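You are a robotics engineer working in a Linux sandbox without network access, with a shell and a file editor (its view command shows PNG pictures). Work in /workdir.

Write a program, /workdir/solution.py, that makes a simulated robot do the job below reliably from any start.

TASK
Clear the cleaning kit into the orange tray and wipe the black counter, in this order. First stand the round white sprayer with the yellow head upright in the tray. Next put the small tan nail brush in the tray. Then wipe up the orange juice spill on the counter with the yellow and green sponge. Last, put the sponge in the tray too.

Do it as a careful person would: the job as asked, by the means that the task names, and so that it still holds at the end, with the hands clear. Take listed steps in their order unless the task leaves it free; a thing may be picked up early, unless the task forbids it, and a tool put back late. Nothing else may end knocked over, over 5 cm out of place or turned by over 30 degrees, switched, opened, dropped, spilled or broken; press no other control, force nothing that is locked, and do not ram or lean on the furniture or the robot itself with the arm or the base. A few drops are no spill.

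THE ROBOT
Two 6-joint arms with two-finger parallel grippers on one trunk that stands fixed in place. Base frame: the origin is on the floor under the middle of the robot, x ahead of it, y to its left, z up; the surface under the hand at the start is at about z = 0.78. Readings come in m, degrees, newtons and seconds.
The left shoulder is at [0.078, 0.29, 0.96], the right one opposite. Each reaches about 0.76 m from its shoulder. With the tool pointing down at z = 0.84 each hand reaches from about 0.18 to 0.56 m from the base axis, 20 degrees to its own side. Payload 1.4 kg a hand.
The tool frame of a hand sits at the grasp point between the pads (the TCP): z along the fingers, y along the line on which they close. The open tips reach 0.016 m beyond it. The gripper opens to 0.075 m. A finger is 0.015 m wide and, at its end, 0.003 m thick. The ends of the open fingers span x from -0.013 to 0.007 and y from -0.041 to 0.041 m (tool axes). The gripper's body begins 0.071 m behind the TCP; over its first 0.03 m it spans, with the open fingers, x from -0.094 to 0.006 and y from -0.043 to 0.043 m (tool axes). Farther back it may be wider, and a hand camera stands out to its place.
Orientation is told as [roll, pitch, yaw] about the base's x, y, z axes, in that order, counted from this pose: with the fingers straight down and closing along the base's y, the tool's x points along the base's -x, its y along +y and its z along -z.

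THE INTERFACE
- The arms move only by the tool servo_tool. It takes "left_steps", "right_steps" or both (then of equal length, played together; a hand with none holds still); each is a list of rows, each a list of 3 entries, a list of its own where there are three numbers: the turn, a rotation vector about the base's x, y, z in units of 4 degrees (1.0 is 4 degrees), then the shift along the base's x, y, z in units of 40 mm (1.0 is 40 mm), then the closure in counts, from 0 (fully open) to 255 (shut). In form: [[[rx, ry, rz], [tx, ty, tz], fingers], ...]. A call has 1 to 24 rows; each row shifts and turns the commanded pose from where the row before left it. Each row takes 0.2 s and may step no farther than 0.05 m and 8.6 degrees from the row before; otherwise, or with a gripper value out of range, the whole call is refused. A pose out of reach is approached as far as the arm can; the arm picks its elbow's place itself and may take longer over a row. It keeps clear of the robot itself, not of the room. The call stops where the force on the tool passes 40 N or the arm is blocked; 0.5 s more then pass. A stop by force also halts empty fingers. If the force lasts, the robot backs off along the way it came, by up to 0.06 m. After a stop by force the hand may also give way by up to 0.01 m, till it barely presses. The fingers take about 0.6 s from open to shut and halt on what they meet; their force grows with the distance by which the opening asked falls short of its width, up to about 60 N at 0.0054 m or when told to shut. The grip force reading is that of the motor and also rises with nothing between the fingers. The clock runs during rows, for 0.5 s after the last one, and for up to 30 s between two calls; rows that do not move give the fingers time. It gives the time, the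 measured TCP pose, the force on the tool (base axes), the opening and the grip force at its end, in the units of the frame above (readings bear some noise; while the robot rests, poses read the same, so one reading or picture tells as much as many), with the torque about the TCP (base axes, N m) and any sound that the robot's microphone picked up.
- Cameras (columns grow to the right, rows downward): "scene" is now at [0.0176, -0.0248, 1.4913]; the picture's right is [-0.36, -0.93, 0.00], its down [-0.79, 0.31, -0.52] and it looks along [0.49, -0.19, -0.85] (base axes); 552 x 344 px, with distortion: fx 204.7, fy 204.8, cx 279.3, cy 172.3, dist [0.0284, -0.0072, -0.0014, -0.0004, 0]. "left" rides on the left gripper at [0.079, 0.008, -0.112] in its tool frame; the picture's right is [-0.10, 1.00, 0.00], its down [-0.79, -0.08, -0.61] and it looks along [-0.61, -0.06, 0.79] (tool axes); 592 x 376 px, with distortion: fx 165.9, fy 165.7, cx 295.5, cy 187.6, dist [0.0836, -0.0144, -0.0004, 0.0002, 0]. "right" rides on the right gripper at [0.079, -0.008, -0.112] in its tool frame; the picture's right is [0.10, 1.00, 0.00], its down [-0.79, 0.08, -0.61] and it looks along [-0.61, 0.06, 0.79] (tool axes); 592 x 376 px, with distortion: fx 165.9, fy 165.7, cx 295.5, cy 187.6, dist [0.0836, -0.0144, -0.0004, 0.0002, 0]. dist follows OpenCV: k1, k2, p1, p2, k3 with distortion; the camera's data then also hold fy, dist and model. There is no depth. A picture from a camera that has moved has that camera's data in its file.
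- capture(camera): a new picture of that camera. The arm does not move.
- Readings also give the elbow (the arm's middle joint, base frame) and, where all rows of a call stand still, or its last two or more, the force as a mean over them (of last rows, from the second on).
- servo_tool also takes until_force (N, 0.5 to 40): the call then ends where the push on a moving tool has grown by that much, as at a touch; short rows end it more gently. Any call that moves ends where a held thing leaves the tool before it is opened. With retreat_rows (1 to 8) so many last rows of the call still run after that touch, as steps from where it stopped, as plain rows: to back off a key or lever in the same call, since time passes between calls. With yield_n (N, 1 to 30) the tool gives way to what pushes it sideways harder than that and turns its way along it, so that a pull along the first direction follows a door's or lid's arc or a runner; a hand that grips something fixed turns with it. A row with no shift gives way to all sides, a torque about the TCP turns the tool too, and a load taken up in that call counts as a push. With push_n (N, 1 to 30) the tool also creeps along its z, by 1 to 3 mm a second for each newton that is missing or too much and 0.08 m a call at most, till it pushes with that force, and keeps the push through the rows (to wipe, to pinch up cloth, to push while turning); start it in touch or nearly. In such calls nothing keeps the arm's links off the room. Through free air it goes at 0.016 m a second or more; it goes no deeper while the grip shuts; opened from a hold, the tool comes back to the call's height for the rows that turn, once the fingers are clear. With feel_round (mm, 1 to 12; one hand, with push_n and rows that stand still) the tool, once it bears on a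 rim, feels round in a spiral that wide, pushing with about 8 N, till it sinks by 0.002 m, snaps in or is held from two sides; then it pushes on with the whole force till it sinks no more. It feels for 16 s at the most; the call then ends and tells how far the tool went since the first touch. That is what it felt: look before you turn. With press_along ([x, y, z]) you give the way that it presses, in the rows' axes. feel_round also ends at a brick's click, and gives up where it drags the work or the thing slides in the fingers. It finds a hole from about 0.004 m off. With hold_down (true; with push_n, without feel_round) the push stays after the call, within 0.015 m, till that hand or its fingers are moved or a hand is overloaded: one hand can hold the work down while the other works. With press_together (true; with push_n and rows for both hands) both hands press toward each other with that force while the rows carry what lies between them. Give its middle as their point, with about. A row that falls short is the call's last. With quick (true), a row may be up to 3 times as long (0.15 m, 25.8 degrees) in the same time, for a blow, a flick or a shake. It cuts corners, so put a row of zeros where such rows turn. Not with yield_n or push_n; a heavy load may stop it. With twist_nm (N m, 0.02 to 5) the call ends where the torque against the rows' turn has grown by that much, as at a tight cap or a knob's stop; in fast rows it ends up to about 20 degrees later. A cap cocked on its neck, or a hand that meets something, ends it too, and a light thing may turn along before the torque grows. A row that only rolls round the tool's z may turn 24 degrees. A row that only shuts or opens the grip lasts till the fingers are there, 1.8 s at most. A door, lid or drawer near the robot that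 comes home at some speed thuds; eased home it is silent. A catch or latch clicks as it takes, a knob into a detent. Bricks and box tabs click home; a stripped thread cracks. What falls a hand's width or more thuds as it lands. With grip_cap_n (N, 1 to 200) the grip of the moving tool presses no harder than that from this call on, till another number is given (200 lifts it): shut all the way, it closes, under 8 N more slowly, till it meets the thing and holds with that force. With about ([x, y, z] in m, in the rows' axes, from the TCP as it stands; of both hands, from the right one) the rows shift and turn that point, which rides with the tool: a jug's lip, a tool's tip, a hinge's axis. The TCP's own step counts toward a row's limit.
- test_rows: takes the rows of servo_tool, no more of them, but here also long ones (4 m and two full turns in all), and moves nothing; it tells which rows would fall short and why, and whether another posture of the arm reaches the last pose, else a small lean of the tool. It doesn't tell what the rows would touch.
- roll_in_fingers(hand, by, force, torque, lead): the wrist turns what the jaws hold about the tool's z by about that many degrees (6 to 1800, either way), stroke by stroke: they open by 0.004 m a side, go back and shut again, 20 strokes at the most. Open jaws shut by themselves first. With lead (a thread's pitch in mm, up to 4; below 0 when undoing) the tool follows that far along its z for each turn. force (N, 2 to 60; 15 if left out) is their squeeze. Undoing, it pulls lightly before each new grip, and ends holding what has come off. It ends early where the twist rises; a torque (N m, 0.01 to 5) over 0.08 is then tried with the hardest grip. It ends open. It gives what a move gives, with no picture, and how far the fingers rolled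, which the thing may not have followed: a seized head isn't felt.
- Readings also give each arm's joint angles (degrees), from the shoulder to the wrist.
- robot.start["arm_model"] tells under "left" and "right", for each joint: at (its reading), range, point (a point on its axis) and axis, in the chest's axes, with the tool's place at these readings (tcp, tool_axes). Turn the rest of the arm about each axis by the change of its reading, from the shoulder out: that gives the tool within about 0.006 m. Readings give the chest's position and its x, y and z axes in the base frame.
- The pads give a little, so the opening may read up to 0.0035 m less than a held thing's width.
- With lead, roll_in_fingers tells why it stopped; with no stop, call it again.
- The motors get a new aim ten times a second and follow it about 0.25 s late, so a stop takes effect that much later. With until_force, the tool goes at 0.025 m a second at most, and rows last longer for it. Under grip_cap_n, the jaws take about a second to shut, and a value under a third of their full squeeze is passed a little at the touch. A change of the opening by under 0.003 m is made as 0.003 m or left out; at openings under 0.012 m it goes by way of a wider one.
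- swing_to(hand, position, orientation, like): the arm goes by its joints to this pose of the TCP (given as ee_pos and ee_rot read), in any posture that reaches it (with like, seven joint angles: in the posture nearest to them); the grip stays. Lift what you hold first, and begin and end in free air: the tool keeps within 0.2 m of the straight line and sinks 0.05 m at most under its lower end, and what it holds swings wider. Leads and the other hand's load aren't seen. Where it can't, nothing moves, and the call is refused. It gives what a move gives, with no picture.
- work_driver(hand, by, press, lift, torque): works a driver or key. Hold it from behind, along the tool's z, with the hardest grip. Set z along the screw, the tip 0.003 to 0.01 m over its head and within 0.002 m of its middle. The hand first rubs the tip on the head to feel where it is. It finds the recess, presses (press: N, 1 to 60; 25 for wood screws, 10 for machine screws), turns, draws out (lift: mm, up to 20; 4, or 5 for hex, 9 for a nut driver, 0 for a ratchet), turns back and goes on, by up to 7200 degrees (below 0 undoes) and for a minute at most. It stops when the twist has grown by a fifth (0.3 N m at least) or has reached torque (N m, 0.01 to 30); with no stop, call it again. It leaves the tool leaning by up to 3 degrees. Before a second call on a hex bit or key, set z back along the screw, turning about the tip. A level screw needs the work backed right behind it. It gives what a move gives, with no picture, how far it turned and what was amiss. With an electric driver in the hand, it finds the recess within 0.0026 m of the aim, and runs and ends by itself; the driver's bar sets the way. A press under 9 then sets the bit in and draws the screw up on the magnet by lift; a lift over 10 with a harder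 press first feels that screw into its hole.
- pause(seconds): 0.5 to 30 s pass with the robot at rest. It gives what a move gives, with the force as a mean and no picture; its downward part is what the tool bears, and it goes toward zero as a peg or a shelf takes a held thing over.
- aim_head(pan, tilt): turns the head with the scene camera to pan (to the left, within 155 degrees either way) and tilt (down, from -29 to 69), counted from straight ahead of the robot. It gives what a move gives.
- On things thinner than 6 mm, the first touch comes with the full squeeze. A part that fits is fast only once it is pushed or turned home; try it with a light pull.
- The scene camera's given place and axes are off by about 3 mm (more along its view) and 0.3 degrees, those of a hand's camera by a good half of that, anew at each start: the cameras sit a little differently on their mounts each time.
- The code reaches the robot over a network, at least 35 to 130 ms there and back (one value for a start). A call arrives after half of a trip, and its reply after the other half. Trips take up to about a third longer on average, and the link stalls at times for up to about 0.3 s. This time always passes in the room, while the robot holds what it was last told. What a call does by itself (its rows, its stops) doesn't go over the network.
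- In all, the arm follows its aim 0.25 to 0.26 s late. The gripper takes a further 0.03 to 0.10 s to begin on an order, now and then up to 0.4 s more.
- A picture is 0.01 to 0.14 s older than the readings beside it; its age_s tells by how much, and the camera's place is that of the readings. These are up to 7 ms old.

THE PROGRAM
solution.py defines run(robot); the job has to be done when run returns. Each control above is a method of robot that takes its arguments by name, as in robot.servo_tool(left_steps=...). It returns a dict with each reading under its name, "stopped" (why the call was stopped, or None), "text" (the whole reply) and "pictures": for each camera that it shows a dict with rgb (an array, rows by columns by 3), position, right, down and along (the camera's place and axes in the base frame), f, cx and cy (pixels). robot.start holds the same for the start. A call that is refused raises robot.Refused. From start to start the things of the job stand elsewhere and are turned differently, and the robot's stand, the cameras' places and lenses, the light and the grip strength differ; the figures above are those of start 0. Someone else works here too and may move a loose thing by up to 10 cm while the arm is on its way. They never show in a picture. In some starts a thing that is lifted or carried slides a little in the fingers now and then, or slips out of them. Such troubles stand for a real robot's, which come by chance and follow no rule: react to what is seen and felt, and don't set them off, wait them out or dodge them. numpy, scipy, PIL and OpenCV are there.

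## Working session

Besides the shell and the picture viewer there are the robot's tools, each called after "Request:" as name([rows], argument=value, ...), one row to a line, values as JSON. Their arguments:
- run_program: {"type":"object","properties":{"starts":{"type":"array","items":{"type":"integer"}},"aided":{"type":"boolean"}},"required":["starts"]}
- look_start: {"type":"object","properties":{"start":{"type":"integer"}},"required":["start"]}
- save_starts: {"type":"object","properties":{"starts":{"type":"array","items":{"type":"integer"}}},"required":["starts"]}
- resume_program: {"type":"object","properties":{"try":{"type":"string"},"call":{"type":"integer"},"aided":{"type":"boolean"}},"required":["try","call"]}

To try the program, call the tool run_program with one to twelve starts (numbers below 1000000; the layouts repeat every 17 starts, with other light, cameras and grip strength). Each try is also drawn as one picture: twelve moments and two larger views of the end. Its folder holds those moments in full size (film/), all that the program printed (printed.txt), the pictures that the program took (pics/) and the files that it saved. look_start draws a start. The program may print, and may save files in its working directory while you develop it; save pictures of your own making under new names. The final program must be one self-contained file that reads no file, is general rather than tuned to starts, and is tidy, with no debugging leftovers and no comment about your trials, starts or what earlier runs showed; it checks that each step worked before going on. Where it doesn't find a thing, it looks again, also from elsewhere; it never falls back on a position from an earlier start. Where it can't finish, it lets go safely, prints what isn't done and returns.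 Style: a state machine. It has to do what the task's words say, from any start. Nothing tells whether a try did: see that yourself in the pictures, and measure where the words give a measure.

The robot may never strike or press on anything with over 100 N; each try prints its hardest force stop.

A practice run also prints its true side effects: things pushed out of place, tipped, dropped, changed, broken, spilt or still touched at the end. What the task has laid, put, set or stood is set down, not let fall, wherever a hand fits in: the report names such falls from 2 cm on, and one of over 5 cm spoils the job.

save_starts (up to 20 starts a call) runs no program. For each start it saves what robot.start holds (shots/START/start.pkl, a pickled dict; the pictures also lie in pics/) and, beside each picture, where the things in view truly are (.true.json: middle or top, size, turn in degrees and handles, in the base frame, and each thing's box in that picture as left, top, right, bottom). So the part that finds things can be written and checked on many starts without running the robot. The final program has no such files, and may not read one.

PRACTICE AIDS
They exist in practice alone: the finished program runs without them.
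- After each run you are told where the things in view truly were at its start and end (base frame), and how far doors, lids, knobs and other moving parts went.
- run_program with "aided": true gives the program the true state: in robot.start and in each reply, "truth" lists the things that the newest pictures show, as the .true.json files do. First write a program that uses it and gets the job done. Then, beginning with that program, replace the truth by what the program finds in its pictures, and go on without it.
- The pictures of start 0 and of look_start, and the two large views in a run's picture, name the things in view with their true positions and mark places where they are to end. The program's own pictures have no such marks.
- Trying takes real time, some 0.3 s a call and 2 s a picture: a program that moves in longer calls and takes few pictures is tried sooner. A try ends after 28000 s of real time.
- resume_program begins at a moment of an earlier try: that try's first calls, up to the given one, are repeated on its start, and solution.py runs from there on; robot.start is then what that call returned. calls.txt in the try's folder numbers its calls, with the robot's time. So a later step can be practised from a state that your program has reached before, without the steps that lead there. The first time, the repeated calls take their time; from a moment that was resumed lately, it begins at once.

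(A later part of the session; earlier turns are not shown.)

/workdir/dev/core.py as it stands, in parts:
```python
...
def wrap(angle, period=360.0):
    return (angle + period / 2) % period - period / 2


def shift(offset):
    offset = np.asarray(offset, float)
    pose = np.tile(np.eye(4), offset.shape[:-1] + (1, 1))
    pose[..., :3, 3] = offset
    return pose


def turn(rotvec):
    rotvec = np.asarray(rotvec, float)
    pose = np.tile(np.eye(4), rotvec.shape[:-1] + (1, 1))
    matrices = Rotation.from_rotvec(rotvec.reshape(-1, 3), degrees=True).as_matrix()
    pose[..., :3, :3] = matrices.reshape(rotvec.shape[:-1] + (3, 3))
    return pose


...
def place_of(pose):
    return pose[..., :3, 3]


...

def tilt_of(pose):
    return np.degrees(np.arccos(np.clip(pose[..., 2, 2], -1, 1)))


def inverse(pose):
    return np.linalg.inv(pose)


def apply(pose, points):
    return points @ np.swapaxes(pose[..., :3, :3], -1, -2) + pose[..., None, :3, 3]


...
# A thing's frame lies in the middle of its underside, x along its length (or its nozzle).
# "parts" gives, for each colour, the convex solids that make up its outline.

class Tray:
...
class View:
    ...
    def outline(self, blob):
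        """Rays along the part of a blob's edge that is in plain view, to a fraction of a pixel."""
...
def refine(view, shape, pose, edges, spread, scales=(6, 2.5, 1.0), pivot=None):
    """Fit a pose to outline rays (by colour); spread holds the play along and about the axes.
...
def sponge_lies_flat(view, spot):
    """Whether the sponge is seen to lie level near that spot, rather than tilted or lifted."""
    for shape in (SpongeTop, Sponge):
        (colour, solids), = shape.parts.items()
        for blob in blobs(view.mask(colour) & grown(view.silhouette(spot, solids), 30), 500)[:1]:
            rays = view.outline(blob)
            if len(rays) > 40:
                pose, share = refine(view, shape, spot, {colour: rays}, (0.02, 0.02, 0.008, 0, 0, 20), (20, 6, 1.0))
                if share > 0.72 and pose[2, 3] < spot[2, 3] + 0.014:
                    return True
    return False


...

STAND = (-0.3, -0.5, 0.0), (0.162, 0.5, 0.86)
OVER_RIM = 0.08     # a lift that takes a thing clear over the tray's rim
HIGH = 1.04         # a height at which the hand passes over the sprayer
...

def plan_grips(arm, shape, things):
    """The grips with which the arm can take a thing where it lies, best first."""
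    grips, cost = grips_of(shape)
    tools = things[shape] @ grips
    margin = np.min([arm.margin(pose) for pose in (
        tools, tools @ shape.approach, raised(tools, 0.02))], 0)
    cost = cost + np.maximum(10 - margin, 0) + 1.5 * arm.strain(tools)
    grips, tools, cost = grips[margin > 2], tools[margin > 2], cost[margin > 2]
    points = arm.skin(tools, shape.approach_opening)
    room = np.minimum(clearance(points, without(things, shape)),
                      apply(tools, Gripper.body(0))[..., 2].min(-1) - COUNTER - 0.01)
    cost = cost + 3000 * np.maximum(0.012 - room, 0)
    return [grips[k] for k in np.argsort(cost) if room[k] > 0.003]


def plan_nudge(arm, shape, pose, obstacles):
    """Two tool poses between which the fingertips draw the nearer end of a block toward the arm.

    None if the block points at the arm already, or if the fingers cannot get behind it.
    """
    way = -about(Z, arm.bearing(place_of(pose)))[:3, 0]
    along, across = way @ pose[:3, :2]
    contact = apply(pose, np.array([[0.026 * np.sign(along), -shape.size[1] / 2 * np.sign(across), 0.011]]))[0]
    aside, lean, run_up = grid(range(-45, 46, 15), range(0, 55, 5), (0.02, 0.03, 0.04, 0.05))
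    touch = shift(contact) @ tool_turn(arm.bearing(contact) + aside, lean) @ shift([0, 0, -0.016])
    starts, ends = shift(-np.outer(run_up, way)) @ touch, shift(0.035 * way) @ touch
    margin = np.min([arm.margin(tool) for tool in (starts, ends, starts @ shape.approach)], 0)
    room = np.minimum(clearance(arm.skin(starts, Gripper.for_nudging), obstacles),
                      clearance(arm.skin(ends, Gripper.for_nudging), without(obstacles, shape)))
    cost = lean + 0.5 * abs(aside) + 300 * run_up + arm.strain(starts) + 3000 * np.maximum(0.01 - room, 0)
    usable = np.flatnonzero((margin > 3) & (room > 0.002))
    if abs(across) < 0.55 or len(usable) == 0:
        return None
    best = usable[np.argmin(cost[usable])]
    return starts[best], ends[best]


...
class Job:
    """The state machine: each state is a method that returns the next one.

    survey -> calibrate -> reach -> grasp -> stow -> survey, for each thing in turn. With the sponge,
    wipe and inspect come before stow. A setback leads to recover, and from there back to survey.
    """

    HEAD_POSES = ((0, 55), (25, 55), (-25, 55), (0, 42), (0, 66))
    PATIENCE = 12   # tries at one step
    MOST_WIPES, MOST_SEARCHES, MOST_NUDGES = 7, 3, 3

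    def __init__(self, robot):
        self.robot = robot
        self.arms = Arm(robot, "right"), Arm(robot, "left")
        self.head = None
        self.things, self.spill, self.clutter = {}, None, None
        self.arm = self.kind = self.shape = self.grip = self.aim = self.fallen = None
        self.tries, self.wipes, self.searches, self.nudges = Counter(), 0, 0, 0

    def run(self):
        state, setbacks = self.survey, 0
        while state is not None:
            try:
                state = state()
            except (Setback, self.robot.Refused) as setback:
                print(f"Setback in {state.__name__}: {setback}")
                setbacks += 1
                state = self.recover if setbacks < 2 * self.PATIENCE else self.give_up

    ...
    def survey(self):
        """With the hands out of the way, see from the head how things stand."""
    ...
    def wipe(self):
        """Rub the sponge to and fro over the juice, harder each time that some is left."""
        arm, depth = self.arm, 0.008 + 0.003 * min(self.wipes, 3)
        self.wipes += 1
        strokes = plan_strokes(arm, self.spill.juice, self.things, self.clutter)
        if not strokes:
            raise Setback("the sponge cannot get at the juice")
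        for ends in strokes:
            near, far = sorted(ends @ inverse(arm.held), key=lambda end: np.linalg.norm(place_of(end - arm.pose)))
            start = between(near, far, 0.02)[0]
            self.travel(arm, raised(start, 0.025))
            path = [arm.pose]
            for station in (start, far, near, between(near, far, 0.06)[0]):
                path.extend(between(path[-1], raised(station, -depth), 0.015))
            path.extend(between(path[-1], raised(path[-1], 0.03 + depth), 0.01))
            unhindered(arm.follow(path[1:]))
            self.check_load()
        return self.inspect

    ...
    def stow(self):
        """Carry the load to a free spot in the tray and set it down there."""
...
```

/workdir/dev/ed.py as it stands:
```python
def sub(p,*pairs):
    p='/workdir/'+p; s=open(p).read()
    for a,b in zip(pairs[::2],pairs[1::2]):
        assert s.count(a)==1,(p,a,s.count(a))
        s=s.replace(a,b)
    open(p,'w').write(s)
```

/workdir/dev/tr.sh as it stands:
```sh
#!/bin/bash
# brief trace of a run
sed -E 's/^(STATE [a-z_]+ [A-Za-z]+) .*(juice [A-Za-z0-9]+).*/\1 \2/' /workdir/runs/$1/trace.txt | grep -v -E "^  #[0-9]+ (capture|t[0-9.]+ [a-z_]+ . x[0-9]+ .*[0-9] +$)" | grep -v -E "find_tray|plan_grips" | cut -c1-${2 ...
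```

```bash
cd /workdir && bash dev/tr.sh 030_start2 170 | head -120; cat dev/build.py dev/wrap.py
```

```text
STATE survey Sponge juice 451
STATE choose Sponge juice 375
STATE reach SpongeOnBack juice 375
    look_closely SpongeOnBack(0.570 0.210 0.780 y50 t0)
STATE grasp SpongeOnBack juice 375
  #10 t167.0 servo l x3  [0.5761, 0.2081, 0.8541] [-4.6, 9.2, -132.5] [4.0, -1.9, 0.5] 0.075 0.0   err 2.6 -0.7 -1.7
    look_closely SpongeOnBack(0.571 0.211 0.780 y50 t0)
  #12 t168.3 servo l x1  [0.5767, 0.21, 0.8446] [-4.7, 9.1, -131.9] [0.8, 0.6, 2.1] 0.075 0.1   err 1.2 -1.1 0.7
  #13 t169.1 servo l x1  [0.5769, 0.209, 0.8362] [-5.0, 9.0, -131.9] [-1.4, 0.8, 1.2] 0.075 0.1   err -0.9 -0.3 1.1
  #14 t169.9 servo l x1  [0.5794, 0.2098, 0.831] [-4.6, 9.2, -131.9] [0.0, 0.0, 2.6] 0.075 0.0   err 0.4 1.1 -1.4
  #15 t170.7 servo l x1  [0.5796, 0.2119, 0.8236] [-4.4, 9.3, -131.7] [0.4, -0.8, 1.1] 0.075 0.1   err 0.9 -0.1 -1.7
  #16 t171.5 servo l x1  [0.5768, 0.2134, 0.8096] [-5.8, 8.7, -131.9] [-6.5, 2.6, 0.7] 0.075 0.1   err -2.1 -3.2 4.5
  #17 t172.4 servo l x1  [0.5815, 0.2126, 0.8116] [-4.7, 9.0, -132.0] [13.1, -4.5, -0.7] 0.075 0.1   err 0.6 0.9 2.6
  #20 t176.3 servo l x4  [0.582, 0.2122, 0.8355] [-4.7, 8.9, -132.1] [-7.4, 2.9, -2.1] 0.042 5.5   err -1.2 -0.1 3.8
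STATE set_aside SpongeOnBack juice 375
    plan_counter_spot (0.546 0.349 0.809 y-100 t72)
  #25 t189.4 servo l x1  [0.5336, 0.3478, 0.8338] [-68.4, 3.9, 71.5] [-0.2, 0.7, 2.4] 0.042 5.6   err 1.0 -1.3 0.0
  #27 t190.5 servo l x2  [0.5334, 0.3496, 0.8201] [-68.1, 4.2, 71.4] [-3.4, -2.8, 3.8] 0.042 5.9   err -0.8 -0.4 -0.4
  #29 t192.2 servo l x5  [0.5342, 0.348, 0.8041] [-68.3, 4.0, 71.4] [-3.3, -0.5, 2.7] 0.042 5.4   err 0.6 -1.7 0.4
  #31 t195.7 servo l x6  [0.472, 0.3696, 0.8263] [-68.3, 4.8, 71.8] [1.9, 0.1, -3.8] 0.075 0.1   err 0.1 0.8 0.6
STATE survey SpongeOnBack juice 375
STATE choose SpongeOnBack juice 390
STATE reach SpongeOnBack juice 390
    look_closely SpongeOnBack(0.570 0.345 0.780 y-99 t0)
STATE grasp SpongeOnBack juice 390
  #38 t213.2 servo l x3  [0.5735, 0.3441, 0.8522] [1.2, 0.4, -101.0] [-8.7, 1.3, 0.0] 0.075 0.0   err 0.8 -0.2 0.6
    look_closely SpongeOnBack(0.571 0.344 0.780 y-99 t0)
  #40 t214.5 servo l x1  [0.5748, 0.3443, 0.8452] [1.8, 0.2, -100.6] [8.5, 0.5, 2.4] 0.075 0.0   err 1.8 -0.6 0.5
  #41 t215.3 servo l x1  [0.577, 0.3436, 0.8402] [2.1, 0.5, -100.5] [7.0, 0.5, 0.7] 0.075 0.1   err 1.4 1.2 -2.3
  #42 t216.1 servo l x1  [0.5745, 0.342, 0.8282] [1.0, 0.3, -100.6] [3.3, 0.0, 0.7] 0.075 0.0   err -0.6 -2.3 1.9
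  #43 t217.1 servo l x1  [0.5786, 0.3443, 0.829] [1.7, 0.4, -100.5] [-11.7, -0.6, -1.2] 0.075 0.0   err 2.4 1.4 1.3
  #44 t217.9 servo l x1  [0.5775, 0.3413, 0.8253] [1.6, 0.4, -100.6] [4.2, 0.2, 1.5] 0.075 0.1   err -0.9 0.4 -3.0
  #45 t218.8 servo l x1  [0.5778, 0.3427, 0.8153] [1.5, 0.3, -100.5] [0.8, 0.0, 1.0] 0.075 0.1   err 0.6 -0.5 -0.8
  #48 t222.7 servo l x4  [0.5758, 0.3429, 0.8262] [0.6, 0.0, -100.8] [-1.5, 0.8, 0.6] 0.0424 4.1 stopped in row 4 (left hand): the held thing left the tool; the commanded
  #49 t223.9 servo l x1  [0.5766, 0.3432, 0.8339] [0.9, 0.3, -100.8] [1.5, 0.9, 1.7] 0.0402 4.0 stopped in row 1 (left hand): the held thing left the tool; the commanded 
  #50 t224.7 servo l x1  [0.5757, 0.3417, 0.8344] [0.6, 0.2, -100.9] [-3.0, -0.8, -2.2] 0.0402 4.3   err -1.4 -2.5 4.9
STATE set_aside SpongeOnBack juice 390
    plan_counter_spot (0.503 0.373 0.809 y-54 t72)
  #53 t231.2 servo l x1  [0.4954, 0.3531, 0.8391] [75.4, 5.2, -53.4] [-2.2, 0.7, 2.6] 0.0402 3.3   err -0.1 0.9 0.4
  #55 t232.4 servo l x2  [0.494, 0.355, 0.8245] [75.1, 5.6, -53.3] [-2.4, -0.6, 4.6] 0.0402 4.3   err 2.2 -0.7 0.8
  #57 t233.9 servo l x4  [0.4959, 0.3535, 0.809] [75.4, 5.2, -53.7] [-0.7, -0.4, 3.3] 0.0402 3.9   err -0.1 1.0 1.0
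  #59 t237.3 servo l x6  [0.4401, 0.3158, 0.818] [74.6, 5.7, -54.5] [1.6, 1.9, -6.1] 0.075 0.1   err 1.2 -7.6 2.4
STATE survey SpongeOnBack juice 390
STATE choose SpongeOnBack juice 402
STATE reach SpongeOnSide juice 402
    look_closely SpongeOnBack(0.522 0.388 0.780 y-54 t0)
    look_closely SpongeOnBack(0.522 0.390 0.780 y-54 t0)
STATE grasp SpongeOnBack juice 402
  #69 t253.8 servo l x3  [0.5275, 0.383, 0.8513] [3.8, -2.3, 124.6] [-0.3, -0.5, 1.8] 0.075 0.0   err -0.2 -1.2 -0.3
    look_closely SpongeOnBack(0.523 0.389 0.780 y-54 t0)
  #71 t255.1 servo l x1  [0.5293, 0.3813, 0.8418] [3.7, -2.3, 124.8] [1.8, 0.6, 1.9] 0.075 0.1   err 0.9 -1.4 2.2
  #72 t255.9 servo l x1  [0.5288, 0.3817, 0.8384] [3.7, -2.3, 124.5] [5.3, 1.7, 1.2] 0.075 0.1   err 0.2 -1.3 -2.3
  #73 t256.7 servo l x1  [0.5259, 0.3812, 0.8264] [3.9, -2.9, 124.5] [-4.9, -0.2, 2.4] 0.075 0.1   err -1.0 1.4 2.0
  #74 t257.5 servo l x1  [0.5261, 0.3821, 0.8185] [3.9, -2.5, 124.8] [-8.4, -2.0, 0.2] 0.075 0.1   err -1.7 0.6 2.0
  #75 t258.3 servo l x1  [0.529, 0.3806, 0.8149] [3.4, -2.3, 124.4] [-6.1, -0.8, 1.1] 0.075 0.0   err 1.3 -0.7 -2.5
  #77 t260.1 servo l x6  [0.5301, 0.38, 0.817] [3.2, -2.2, 124.4] [9.9, 3.2, 1.9] 0.0425 4.1 stopped in row 3 (left hand): the held thing left the tool; the commanded pos
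  #78 t261.3 servo l x4  [0.5293, 0.3806, 0.8192] [3.6, -2.3, 124.4] [-0.5, -0.1, -0.2] 0.0403 3.8 stopped in row 1 (left hand): the held thing left the tool; the command
  #79 t262.7 servo l x4  [0.5293, 0.3795, 0.8387] [3.4, -2.5, 124.4] [5.9, 2.1, -1.8] 0.0402 3.2   err -0.0 1.0 3.4
STATE set_aside SpongeOnBack juice 402
    plan_counter_spot (0.538 0.386 0.809 y-99 t72)
  #82 t269.1 servo l x1  [0.5221, 0.384, 0.8327] [-68.7, 0.5, 81.7] [-0.5, 0.9, 2.3] 0.0402 4.0   err 0.2 -0.6 -0.1
  #84 t270.3 servo l x2  [0.5228, 0.3832, 0.819] [-68.8, 0.8, 81.7] [-3.8, -0.7, 4.0] 0.0402 3.6   err 0.9 -0.1 0.8
  #86 t272.1 servo l x5  [0.5221, 0.3848, 0.8032] [-68.8, 0.7, 81.7] [-0.8, -1.0, 2.9] 0.0402 3.5   err -0.6 -0.9 -0.4
  #88 t275.4 servo l x6  [0.4572, 0.3924, 0.8252] [-68.9, 0.8, 81.8] [2.4, -0.6, -5.1] 0.075 0.0   err 1.5 -0.4 1.2
STATE survey SpongeOnBack juice 402
STATE choose SpongeOnBack juice 402
STATE reach SpongeOnBack juice 402
    look_closely SpongeOnBack(0.492 0.386 0.780 y82 t0)
STATE grasp SpongeOnBack juice 402
  #95 t293.2 servo l x3  [0.4973, 0.3823, 0.8522] [-4.9, -0.3, -99.5] [-0.2, 0.6, 2.2] 0.075 0.1   err -0.4 -1.9 0.7
    look_closely SpongeOnBack(0.493 0.386 0.780 y82 t0)
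  #97 t294.5 servo l x1  [0.4998, 0.3846, 0.8451] [-4.3, -0.2, -99.3] [-0.4, -0.5, 1.2] 0.075 0.1   err 2.8 -0.3 0.6
  #98 t295.3 servo l x1  [0.5003, 0.3824, 0.8383] [-4.7, 0.1, -99.7] [2.7, 1.7, 2.0] 0.075 0.0   err 0.6 0.4 -0.3
  #99 t296.1 servo l x1  [0.4991, 0.3827, 0.8294] [-4.5, -0.2, -99.5] [-0.3, -0.2, 1.3] 0.075 0.1   err 0.8 -0.8 0.6
  #100 t296.9 servo l x1  [0.4994, 0.3818, 0.8239] [-4.4, -0.1, -99.6] [-0.2, 0.0, 1.4] 0.075 0.1   err -0.1 -0.4 -1.8
  #101 t297.7 servo l x1  [0.5002, 0.3819, 0.8151] [-4.2, 0.0, -99.3] [1.5, 0.0, 1.2] 0.075 0.1   err 0.1 0.4 -0.9
  #104 t301.8 servo l x4  [0.4987, 0.3815, 0.8315] [-4.8, -0.1, -99.1] [0.2, -1.1, -0.2] 0.0426 4.6 stopped in row 4 (left hand): the held thing left the tool; the comman
  #105 t303.2 servo l x1  [0.4989, 0.3818, 0.8369] [-4.5, 0.1, -99.2] [0.4, 0.6, -0.1] 0.0406 4.2 stopped in row 1 (left hand): the held thing left the tool; the commande
  #106 t304.1 servo l x1  [0.4993, 0.3808, 0.8374] [-4.5, 0.1, -99.5] [4.2, 1.9, -1.3] 0.0406 4.0   err -0.7 -1.1 2.1
STATE set_aside SpongeOnBack juice 402
    plan_counter_spot (0.505 0.395 0.809 y-53 t72)
  #110 t315.4 servo l x1  [0.4952, 0.3752, 0.8281] [-67.9, -4.5, 127.6] [0.3, -0.4, 5.2] 0.0406 4.6   err -1.3 0.4 0.3
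  #112 t316.6 servo l x2  [0.4977, 0.3735, 0.815] [-67.9, -4.5, 127.2] [-1.8, -0.5, 4.1] 0.0406 3.9   err 1.5 0.2 1.2
  #114 t318.4 servo l x5  [0.4976, 0.3757, 0.7995] [-68.6, -4.3, 127.5] [-0.3, -0.6, 3.2] 0.0406 4.3   err -0.4 -1.7 1.7
  #116 t321.8 servo l x6  [0.4464, 0.335, 0.8241] [-69.1, -4.3, 127.2] [1.8, 0.7, -4.0] 0.075 0.0   err 2.3 -2.0 -0.1
STATE survey SpongeOnBack juice 402
STATE choose SpongeOnBack juice 403
STATE reach SpongeOnBack juice 403
    look_closely SpongeOnBack(0.460 0.424 0.780 y-104 t0)
STATE grasp SpongeOnBack juice 403
  #123 t334.9 servo l x3  [0.4662, 0.4177, 0.8534] [3.8, 1.6, 74.1] [-1.1, -0.8, 1.9] 0.075 0.0   err -2.3 -1.2 0.8
    look_closely SpongeOnBack(0.460 0.425 0.780 y-104 t0)
  #125 t336.2 servo l x1  [0.4648, 0.4171, 0.8485] [4.1, 1.8, 74.3] [-0.1, 0.8, 1.6] 0.075 0.1   err -0.8 -0.5 -1.2
  #126 t337.0 servo l x1  [0.4654, 0.4165, 0.8392] [3.9, 1.7, 74.3] [-0.5, 0.4, 1.2] 0.075 0.0   err -0.3 -1.2 0.1
  #127 t337.8 servo l x1  [0.4634, 0.4175, 0.8312] [4.1, 1.7, 74.1] [-5.1, -1.6, 1.7] 0.075 0.1   err -0.8 1.0 0.3
  #128 t338.8 servo l x1  [0.4645, 0.4154, 0.8235] [4.1, 1.9, 74.0] [-6.0, -2.0, 0.7] 0.075 0.1   err 1.0 -0.6 0.2
  #129 t339.6 servo l x1  [0.4642, 0.4179, 0.8154] [4.3, 1.8, 74.4] [-4.8, -1.6, 1.6] 0.075 0.1   err -1.4 0.3 0.4
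  #132 t343.5 servo l x4  [0.4634, 0.4168, 0.8322] [4.8, 2.3, 74.7] [1.0, -0.9, -0.5] 0.0418 4.7 stopped in row 4 (left hand): the held thing left the tool; the commanded
  #133 t344.3 servo l x1  [0.462, 0.4181, 0.837] [5.1, 2.4, 74.7] [-2.8, -1.9, -2.5] 0.0418 4.4   err 0.2 2.8 4.0
STATE set_aside SpongeOnBack juice 403
    plan_counter_spot (0.470 0.436 0.809 y-44 t72)
  #137 t351.7 servo l x1  [0.4626, 0.4115, 0.8282] [-68.9, -4.9, 136.2] [0.0, -1.2, 4.6] 0.0418 4.2   err -0.7 1.0 -0.5
  #139 t352.9 servo l x2  [0.4664, 0.4119, 0.8169] [-68.8, -4.3, 136.3] [1.3, -0.3, 0.9] 0.0418 3.8   err 1.7 -1.6 1.7
  #141 t354.6 servo l x5  [0.4651, 0.4103, 0.7994] [-68.8, -4.8, 135.9] [-0.4, -0.3, 2.6] 0.0418 4.7   err 2.0 -0.4 -0.1
  #143 t358.0 servo l x6  [0.418, 0.3657, 0.8265] [-69.8, -5.2, 135.9] [1.0, 1.7, 2.4] 0.0746 0.1   err -1.6 -3.9 -0.4
STATE survey SpongeOnBack juice 403
STATE choose SpongeOnBack juice 403
STATE reach SpongeOnSide juice 403
    look_closely SpongeOnBack(0.440 0.409 0.780 y-39 t0)
    look_closely SpongeOnBack(0.441 0.411 0.780 y-38 t0)
STATE grasp SpongeOnBack juice 403
  #153 t374.9 servo l x3  [0.4468, 0.4076, 0.8568] [-2.8, 3.4, -40.0] [0.5, -0.1, 1.2] 0.0746 0.1   err 0.8 0.4 -1.2
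    look_closely SpongeOnBack(0.441 0.411 0.780 y-38 t0)
  #155 t376.2 servo l x1  [0.4489, 0.4074, 0.8503] [-2.1, 3.4, -40.3] [2.4, 1.5, 1.8] 0.0746 0.0   err -0.6 1.7 -1.9
  #156 t377.0 servo l x1  [0.4465, 0.4071, 0.839] [-3.1, 3.4, -39.9] [-0.4, -0.1, 1.7] 0.0746 0.0   err 1.1 0.1 1.8
  #157 t377.8 servo l x1  [0.4462, 0.4069, 0.8323] [-3.1, 4.0, -40.0] [-0.1, 0.5, 0.9] 0.0746 0.1   err 1.2 -0.3 0.7
  #158 t378.6 servo l x1  [0.4465, 0.4063, 0.8244] [-2.8, 3.8, -40.1] [-0.4, 0.1, 1.4] 0.0746 0.1   err 0.6 -0.6 0.7
  #159 t379.4 servo l x1  [0.4484, 0.4076, 0.8183] [-2.4, 3.2, -39.8] [-0.2, 0.5, 1.3] 0.0746 0.0   err -0.1 1.6 -1.3
  #162 t383.0 servo l x4  [0.4472, 0.4069, 0.8406] [-2.8, 3.5, -39.8] [0.5, -1.1, -3.1] 0.0415 4.1   err 0.6 -1.3 2.8
STATE set_aside SpongeOnBack juice 403
import glob, sys
src=''.join(open(f).read() for f in sorted(glob.glob('/workdir/src/[0-9]*.py')))
open('/workdir/dev/core.py','w').write(src)
mode=sys.argv[1] if len(sys.argv)>1 else 'dev'
if mode=='final': open('/workdir/solution.py','w').write(src)
elif mode!='core': open('/workdir/solution.py','w').write(src+open('/workdir/dev/wrap.py').read()+(open(sys.argv[2]).read() if len(sys.argv)>2 else ''))


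# ================================================================ DEV WRAPPER
import pickle, traceback, time
np.set_printoptions(precision=4, suppress=True, linewidth=200)
_TRACE = []


def trace(*a):
    _TRACE.append(" ".join(map(str, a)))


class Logged:
    def __init__(self, robot):
        self._robot, self.start, self.Refused = robot, robot.start, robot.Refused
        self.log = [("start", {}, robot.start)]

    def __getattr__(self, name):
        def call(**kw):
            reply = getattr(self._robot, name)(**kw)
            self.log.append((name, kw, reply))
            n = len(self.log) - 1
            if name == "capture":
                trace(f"  #{n} capture {kw['camera']}")
            else:
                side = "left" if "left_steps" in kw else "right" if "right_steps" in kw else kw.get("hand", "left")
                extra = [l for l in reply["text"].split("\n") if not any(l.startswith(k) for k in ("time_s", "left_", "right_", "chest", "head")) and "joints allow" not in l]
                opts = {k: v for k, v in kw.items() if not k.endswith("steps")}
                trace(f"  #{n} t{reply.get('time_s')} {name[:5]} {side[0]} x{len(kw.get(side + '_steps', []))} {opts or ''}", *(reply.get(side + k) for k in ("_ee_pos", "_ee_rot", "_wrist_force", "_opening", "_grip_force")), reply.get("stopped") or "", extra or "")
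            return reply
        return call


def _wrapped(inner):
    def run(robot):
        logged = Logged(robot)
        try:
            inner(logged)
        except Exception:
            print(traceback.format_exc())
        finally:
            trace("cpu", time.process_time())
            pickle.dump(logged.log, open("log.pkl", "wb"))
            open("trace.txt", "w").write("\n".join(_TRACE) + "\n")
    return run


if "run" in globals():
    run = _wrapped(run)


_look = Arm.look


def _logged_look(self):
    view = _look(self)
    log = getattr(self.robot, "log", None)
    if log is not None:
        log[-1][1].update(cam=view.pose.copy(), hand=self.pose, opening=self.opening, errors=(self.joint_error, self.base_error), load=self.load and self.load.__name__, held=getattr(self, "held", None))
    return view


Arm.look = _logged_look


def _short(p):
    return None if p is None else "(%.3f %.3f %.3f y%.0f t%.0f)" % (*place_of(p), yaw_of(p), tilt_of(p))


def _state(name):
    inner = getattr(Job, name)

    def state(self):
        log = self.robot.log
        snap = dict(things={k.__name__: v for k, v in self.things.items()}, shape=self.shape and self.shape.__name__, grip=self.grip, aim=self.aim, side=self.arm and self.arm.side,
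                    arms={a.side: dict(joint_error=a.joint_error, base_error=a.base_error, closure=a.closure, load=a.load and a.load.__name__, held=a.held, calibrated=a.calibrated, read_pose=a.read_pose, opening=a.opening, grip_force=a.grip_force) for a in self.arms},
                    spill=self.spill and dict(vars(self.spill)), clutter=self.clutter and dict(vars(self.clutter)))
        log[-1][1].setdefault("states", []).append((name, snap))
        trace("STATE", name, snap["shape"], {k: _short(v) for k, v in snap["things"].items()}, "juice", self.spill and len(self.spill.juice), "cpu %.1f" % time.process_time())
        try:
            return inner(self)
        except Setback as e:
            trace("SETBACK", e)
            raise
    state.__name__ = name
    setattr(Job, name, state)


for _n in "survey search choose nudge calibrate reach grasp set_aside wipe inspect stow recover give_up finish right_it".split():
    if hasattr(Job, _n):
        _state(_n)


def _traced(owner, name, show):
    inner = owner[name] if isinstance(owner, dict) else getattr(owner, name)

    def f(*a, **k):
        out = inner(*a, **k)
        trace("   ", name, show(out, *a))
        return out
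    if isinstance(owner, dict):
        owner[name] = f
    else:
        setattr(owner, name, f)


_traced(globals(), "find_held", lambda o, v, s, t, h: None if o is None else difference(inverse(h), inverse(o)))
_traced(globals(), "plan_spot", lambda o, *a: _short(o))
_traced(globals(), "plan_counter_spot", lambda o, *a: _short(o))
_traced(globals(), "plan_strokes", lambda o, *a: [[_short(e) for e in s] for s in o])
_traced(globals(), "plan_grips", lambda o, *a: o and "lean %.0f roll %.0f yaw %.0f" % (*np.degrees(np.arcsin(o[0][:2, 2])), yaw_of(o[0])))
_traced(globals(), "find_tray", lambda o, *a: _short(o))
_traced(globals(), "sponge_lies_flat", lambda o, *a: o)
_traced(globals(), "plan_nudge", lambda o, *a: o and [_short(p) for p in o])
_traced(Job, "look_closely", lambda o, j: j.shape.__name__ + _short(o))
_traced(Arm, "calibrate", lambda o, a, *r: (o, a.joint_error, a.base_error))


_settle = Arm.settle


def _logged_settle(self, goal, *a, **k):
    _GOAL.append(goal)
    try:
        return _settle(self, goal, *a, **k)
    finally:
        _GOAL.pop()


_GOAL = []
Arm.settle = _logged_settle
_move = Arm.move


def _logged_move(self, goal, *a, **k):
    out = _move(self, goal, *a, **k)
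    _TRACE[-1] += " err " + " ".join("%.1f" % v for v in 1000 * place_of(inverse(goal) @ self.pose))
    return out


Arm.move = _logged_move
_creep = Arm.creep


def _looking_creep(self, *a, **k):
    out = _creep(self, *a, **k)
    self.look()
    return out


Arm.creep = _looking_creep
```

```bash
cd /workdir && bash dev/tr.sh 030_start2 170 | tail -n +120 | grep -v "^  #" | head -80; cat runs/030_start2/printed.txt; ls runs/030_start2/pics | wc -l
```

```text
STATE set_aside SpongeOnBack juice 403
    plan_counter_spot (0.447 0.425 0.809 y-23 t72)
STATE survey SpongeOnBack juice 403
STATE choose SpongeOnBack juice 402
STATE reach SpongeOnSide juice 402
    look_closely SpongeOnSide(0.436 0.406 0.780 y-35 t0)
STATE grasp SpongeOnSide juice 402
    look_closely SpongeOnSide(0.435 0.407 0.780 y-35 t0)
STATE set_aside SpongeOnSide juice 402
    plan_counter_spot (0.466 0.436 0.795 y-20 t72)
STATE survey SpongeOnSide juice 402
STATE choose SpongeOnSide juice 410
STATE reach Sponge juice 410
    look_closely Sponge(0.425 0.341 0.781 y153 t0)
STATE grasp Sponge juice 410
    look_closely Sponge(0.426 0.340 0.780 y154 t0)
STATE wipe Sponge juice 410
    plan_strokes [['(0.485 0.313 0.780 y180 t0)', '(0.485 0.153 0.780 y180 t0)'], ['(0.536 0.286 0.780 y120 t0)', '(0.415 0.216 0.780 y120 t0)']]
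STATE inspect Sponge juice 410
STATE stow Sponge juice 0
    plan_spot (0.483 0.022 0.784 y105 t0)
    sponge_lies_flat True
STATE survey Sponge juice 0
STATE choose Sponge juice 0
STATE finish Sponge juice 0
cpu 22.413299063
Done: the counter is wiped and the kit is in the tray.
136
```

View /workdir/runs/030_start2/film.png

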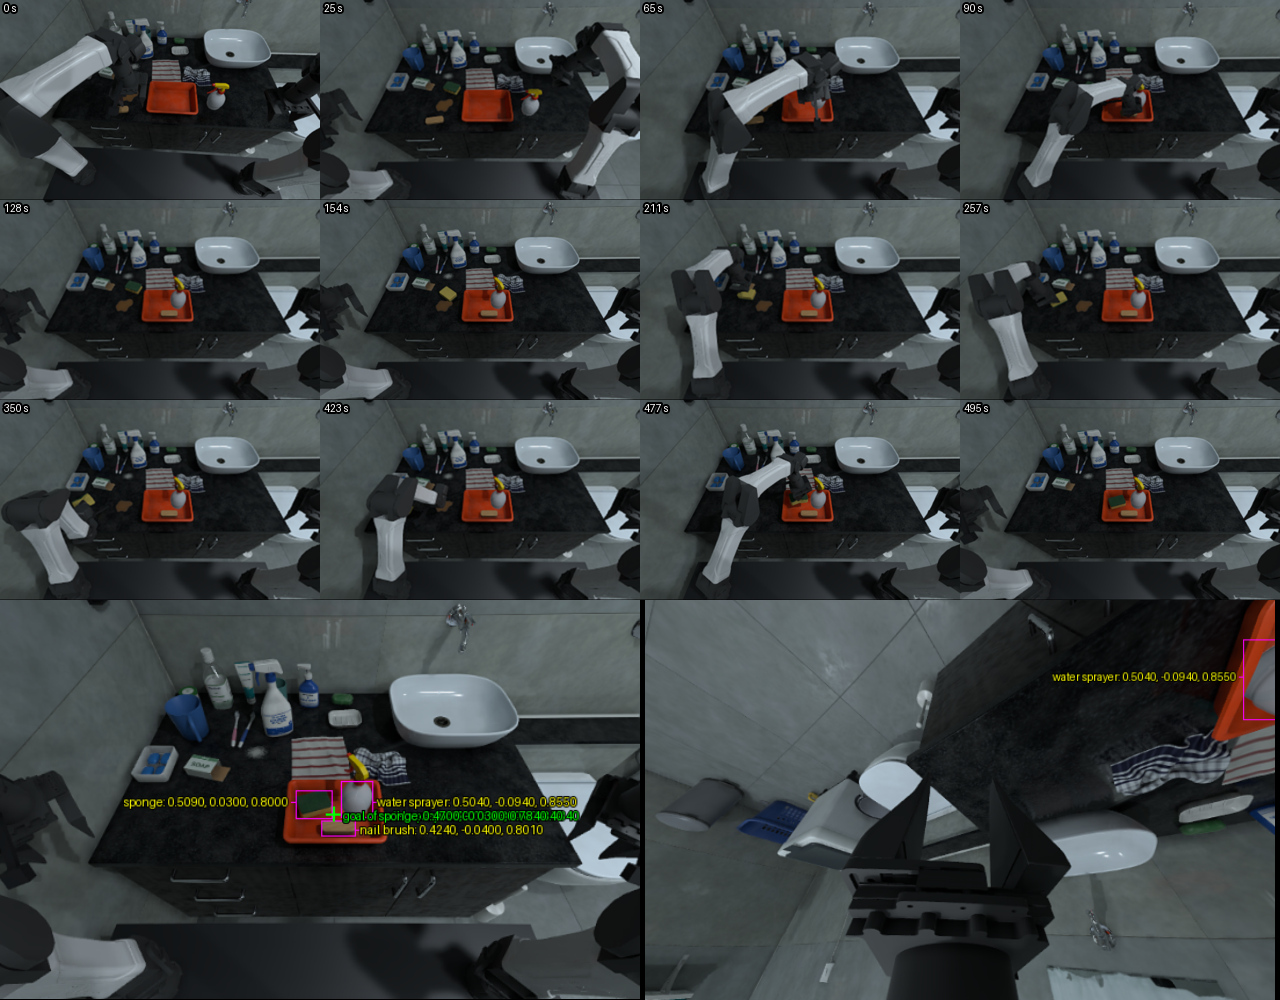

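```bash
cd /workdir && python3 dev/build.py core && awk 'length>100' dev/core.py | wc -l; awk 'length>110 {print FILENAME": "FNR": "length}' src/*.py; python3 -m pyflakes dev/core.py 2>&1 | head; python3 - <<'E'
import ast,re
src=open('/workdir/dev/core.py').read()
t=ast.parse(src)
names=set()
for n in ast.walk(t):
    if isinstance(n,(ast.FunctionDef,ast.ClassDef)): names.add(n.name)
    if isinstance(n,ast.Assign):
        for g in n.targets:
            for m in ast.walk(g):
                if isinstance(m,ast.Name): names.add(m.id)
                if isinstance(m,ast.Attribute): names.add(m.attr)
for n in sorted(names):
    if len(re.findall(r'\b'+n+r'\b',src))<2: print('unused',n)
E
cat dev/ed.py; cat dev/t38.py dev/t40.py
```

```text
49
src/30_vision.py: 318: 116
src/50_plans.py: 103: 111
src/60_job.py: 311: 114
python3.13: No module named pyflakes
unused tilt_of
unused tuple
def sub(p,*pairs):
    p='/workdir/'+p; s=open(p).read()
    for a,b in zip(pairs[::2],pairs[1::2]):
        assert s.count(a)==1,(p,a,s.count(a))
        s=s.replace(a,b)
    open(p,'w').write(s)
import sys; sys.path.insert(0,'/workdir/dev')
from lg import *
import glob,os
ims=[];labels=[]
for d in sorted(glob.glob('/workdir/runs/%s_*'%sys.argv[1])):
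    log=pickle.load(open(d+'/log.pkl','rb'))
    sc=[i for i,e in enumerate(log) if e[0]=='capture' and e[1]['camera']=='scene']
    snap=[s[1] for e in log for s in e[1].get('states',[])][-1]
    c=snap['spill']['outset'].mean(0)[:2] if snap['spill'] else (.42,.22)
    ims.append(np.hstack([top(log,sc[0],c,.11,.0014),top(log,sc[-1],c,.11,.0014)])); labels.append(os.path.basename(d)[9:])
sheet(ims,4,labels)
import sys,glob,re,os
for d in sorted(sum([glob.glob('/workdir/runs/%s_*'%p) for p in sys.argv[1:]],[])):
    L=open(d+'/trace.txt').read().split('\n'); out=[]; spot=None; shape=None; wait=False; states=[]; held=[]
    for l in L:
        if l.startswith('STATE'):
            st=l.split()[1]; states.append(st)
            if wait and st!='survey':
                m=re.search(r"'%s': '\((\S+) (\S+) \S+ y(\S+) "%shape,l)
                if m and spot: out.append('%s %3.0f %3.0f y%3.0f'%(shape[:3],1000*(float(m[1])-spot[0]),1000*(float(m[2])-spot[1]),(float(m[3])-spot[2]+90)%180-90))
                else: out.append(shape[:3]+' ??')
                wait=False
            if st=='stow': shape=l.split()[2]; wait=True
        m=re.search(r"plan_spot \((\S+) (\S+) \S+ y(\S+) ",l)
        if m: spot=[float(x) for x in m.groups()]
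        m=re.search(r"find_held \(array\(\[(.*)\]\), array\(\[(.*)\]\)",l)
        if m: held.append('%.0f/%.0f'%(max(abs(float(x)) for x in m[1].split(',')),1000*max(abs(float(x)) for x in m[2].split(','))))
        elif 'find_held' in l: held.append('-')
    txt='\n'.join(L)
    print(os.path.basename(d).ljust(14),' | '.join(out),' '.join(held),'wipes',states.count('wipe'),'aside',states.count('set_aside'),'nudge',states.count('nudge'),'cling',txt.count('lies_flat False'),'left',txt.count('left the tool'))
```

```bash
cd /workdir && grep -n "tilt_of" dev/*.py | grep -v core.py | head; python3 - <<'E'
import sys; sys.path.insert(0,'dev')
from ed import sub
sub('src/10_geometry.py','''def tilt_of(pose):
    return np.degrees(np.arccos(np.clip(pose[..., 2, 2], -1, 1)))


''','')
sub('dev/wrap.py','''def _short(p):''','''def tilt_of(pose):
    return np.degrees(np.arccos(np.clip(pose[..., 2, 2], -1, 1)))


def _short(p):''')
sub('src/30_vision.py','''                pose, share = refine(view, shape, spot, {colour: rays}, (0.02, 0.02, 0.008, 0, 0, 20), (20, 6, 1.0))
''','''                spread = 0.02, 0.02, 0.008, 0, 0, 20
                pose, share = refine(view, shape, spot, {colour: rays}, spread, (20, 6, 1.0))
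''')
sub('src/50_plans.py','''    contact = apply(pose, np.array([[0.026 * np.sign(along), -shape.size[1] / 2 * np.sign(across), 0.011]]))[0]
''','''    contact = place_of(pose @ shift([0.026 * np.sign(along), -shape.size[1] / 2 * np.sign(across), 0.011]))
''','''STAND = (-0.3, -0.5, 0.0), (0.162, 0.5, 0.86)
''','''STAND = (-0.3, -0.5, 0.0), (0.162, 0.5, 0.86)   # a box round the robot's own stand
''')
sub('src/60_job.py','''            near, far = sorted(ends @ inverse(arm.held), key=lambda end: np.linalg.norm(place_of(end - arm.pose)))
''','''            tools = ends @ inverse(arm.held)
            near, far = tools[np.argsort(np.linalg.norm(place_of(tools - arm.pose), axis=-1))]
''','''    survey -> calibrate -> reach -> grasp -> stow -> survey, for each thing in turn. With the sponge,
    wipe and inspect come before stow. A setback leads to recover, and from there back to survey.
    """
''','''    Each thing in turn:    survey -> choose -> calibrate (once an arm) -> reach -> grasp -> stow -> survey
    With the sponge:       grasp -> wipe <-> inspect -> stow
    A thing is not seen:   survey -> search -> choose or survey
    It lies badly:         reach -> nudge -> survey, or grasp -> set_aside -> survey
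    After a setback:       recover -> set_aside or survey
    At the end:            finish, or give_up

    A step counts as done only when the next survey sees its result.
    """
''','''    HEAD_POSES = ((0, 55), (25, 55), (-25, 55), (0, 42), (0, 66))
''','''    HEAD_POSES = ((0, 55), (25, 55), (-25, 55), (0, 42), (0, 66))   # pan and tilt
''','''        self.robot = robot
        self.arms =''','''        self.robot = robot
        self.troubles = Setback, robot.Refused, ValueError, cv2.error   # the last two from a fit that fails
        self.arms =''','''            except (Setback, self.robot.Refused) as setback:
                print(f"Setback in''','''            except self.troubles as setback:
                print(f"Setback in''','''            except (Setback, self.robot.Refused) as setback:
                print(f"The {arm''','''            except self.troubles as setback:
                print(f"The {arm''')
sub('src/20_shapes.py','''# "parts" gives, for each colour, the convex solids that make up its outline.
''','''# "parts" gives, for each colour, the convex solids that make up its outline. "width" is the opening
# of the fingers that hold it, "give" how far it may be squashed, and "approach" where the hand
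# comes from, in the tool's frame.
''')
sub('src/50_plans.py','''def plan_grips(''','''def plan_grips(''')
E
tail -3 src/50_plans.py; head -4 src/60_job.py; python3 dev/build.py dev; grep -n "^$" dev/core.py | awk -F: '{if($1==p+1){c++}else{c=1}; if(c>=3)print "3 blanks at",$1; p=$1}'; grep -n -B3 "^# -----" dev/core.py | head -60
```

```text
dev/wrap.py:67:    return None if p is None else "(%.3f %.3f %.3f y%.0f t%.0f)" % (*place_of(p), yaw_of(p), tilt_of(p))
    score = (np.minimum(in_sight, 0.03) + 10 * np.minimum(room - 0.02, 0)
             - 0.05 * np.linalg.norm(place_of(poses - now), axis=-1))
    return tools[np.argmax(score)]


# ---------------------------------------------------------------- the job

22-    """A step did not go as planned and has to be tried again."""
23-
24-
25:# ---------------------------------------------------------------- geometry
--
161-    return x * spread, residuals(x * spread)
162-
163-
164:# ---------------------------------------------------------------- shapes
--
336-            corners((0.071, 0.086, 0.101), (-0.021, 0.021), (-0.136, -0.107))])
337-
338-
339:# ---------------------------------------------------------------- vision
--
819-        cells = np.moveaxis((points[..., :2] - self.CORNER) / self.CELL, -1, 0)
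820-        beside = map_coordinates(self.gaps, cells, order=1, mode="nearest")
821-        return np.maximum(beside, points[..., 2] - COUNTER - self.HEIGHT)
822:# ---------------------------------------------------------------- arms
--
1043-        return self.play([[[0, 0, 0], [0, 0, 0], self.closure]] * rows, **options)
1044-
1045-
1046:# ---------------------------------------------------------------- plans
--
1312-    return tools[np.argmax(score)]
1313-
1314-
1315:# ---------------------------------------------------------------- the job
```

```bash
cd /workdir && python3 - <<'E'
s=open('src/40_arm.py').read()
open('src/40_arm.py','w').write('\n\n'+s)
E
python3 dev/build.py dev && python3 -c "import ast;ast.parse(open('solution.py').read())"
```

```text
(no output)
```

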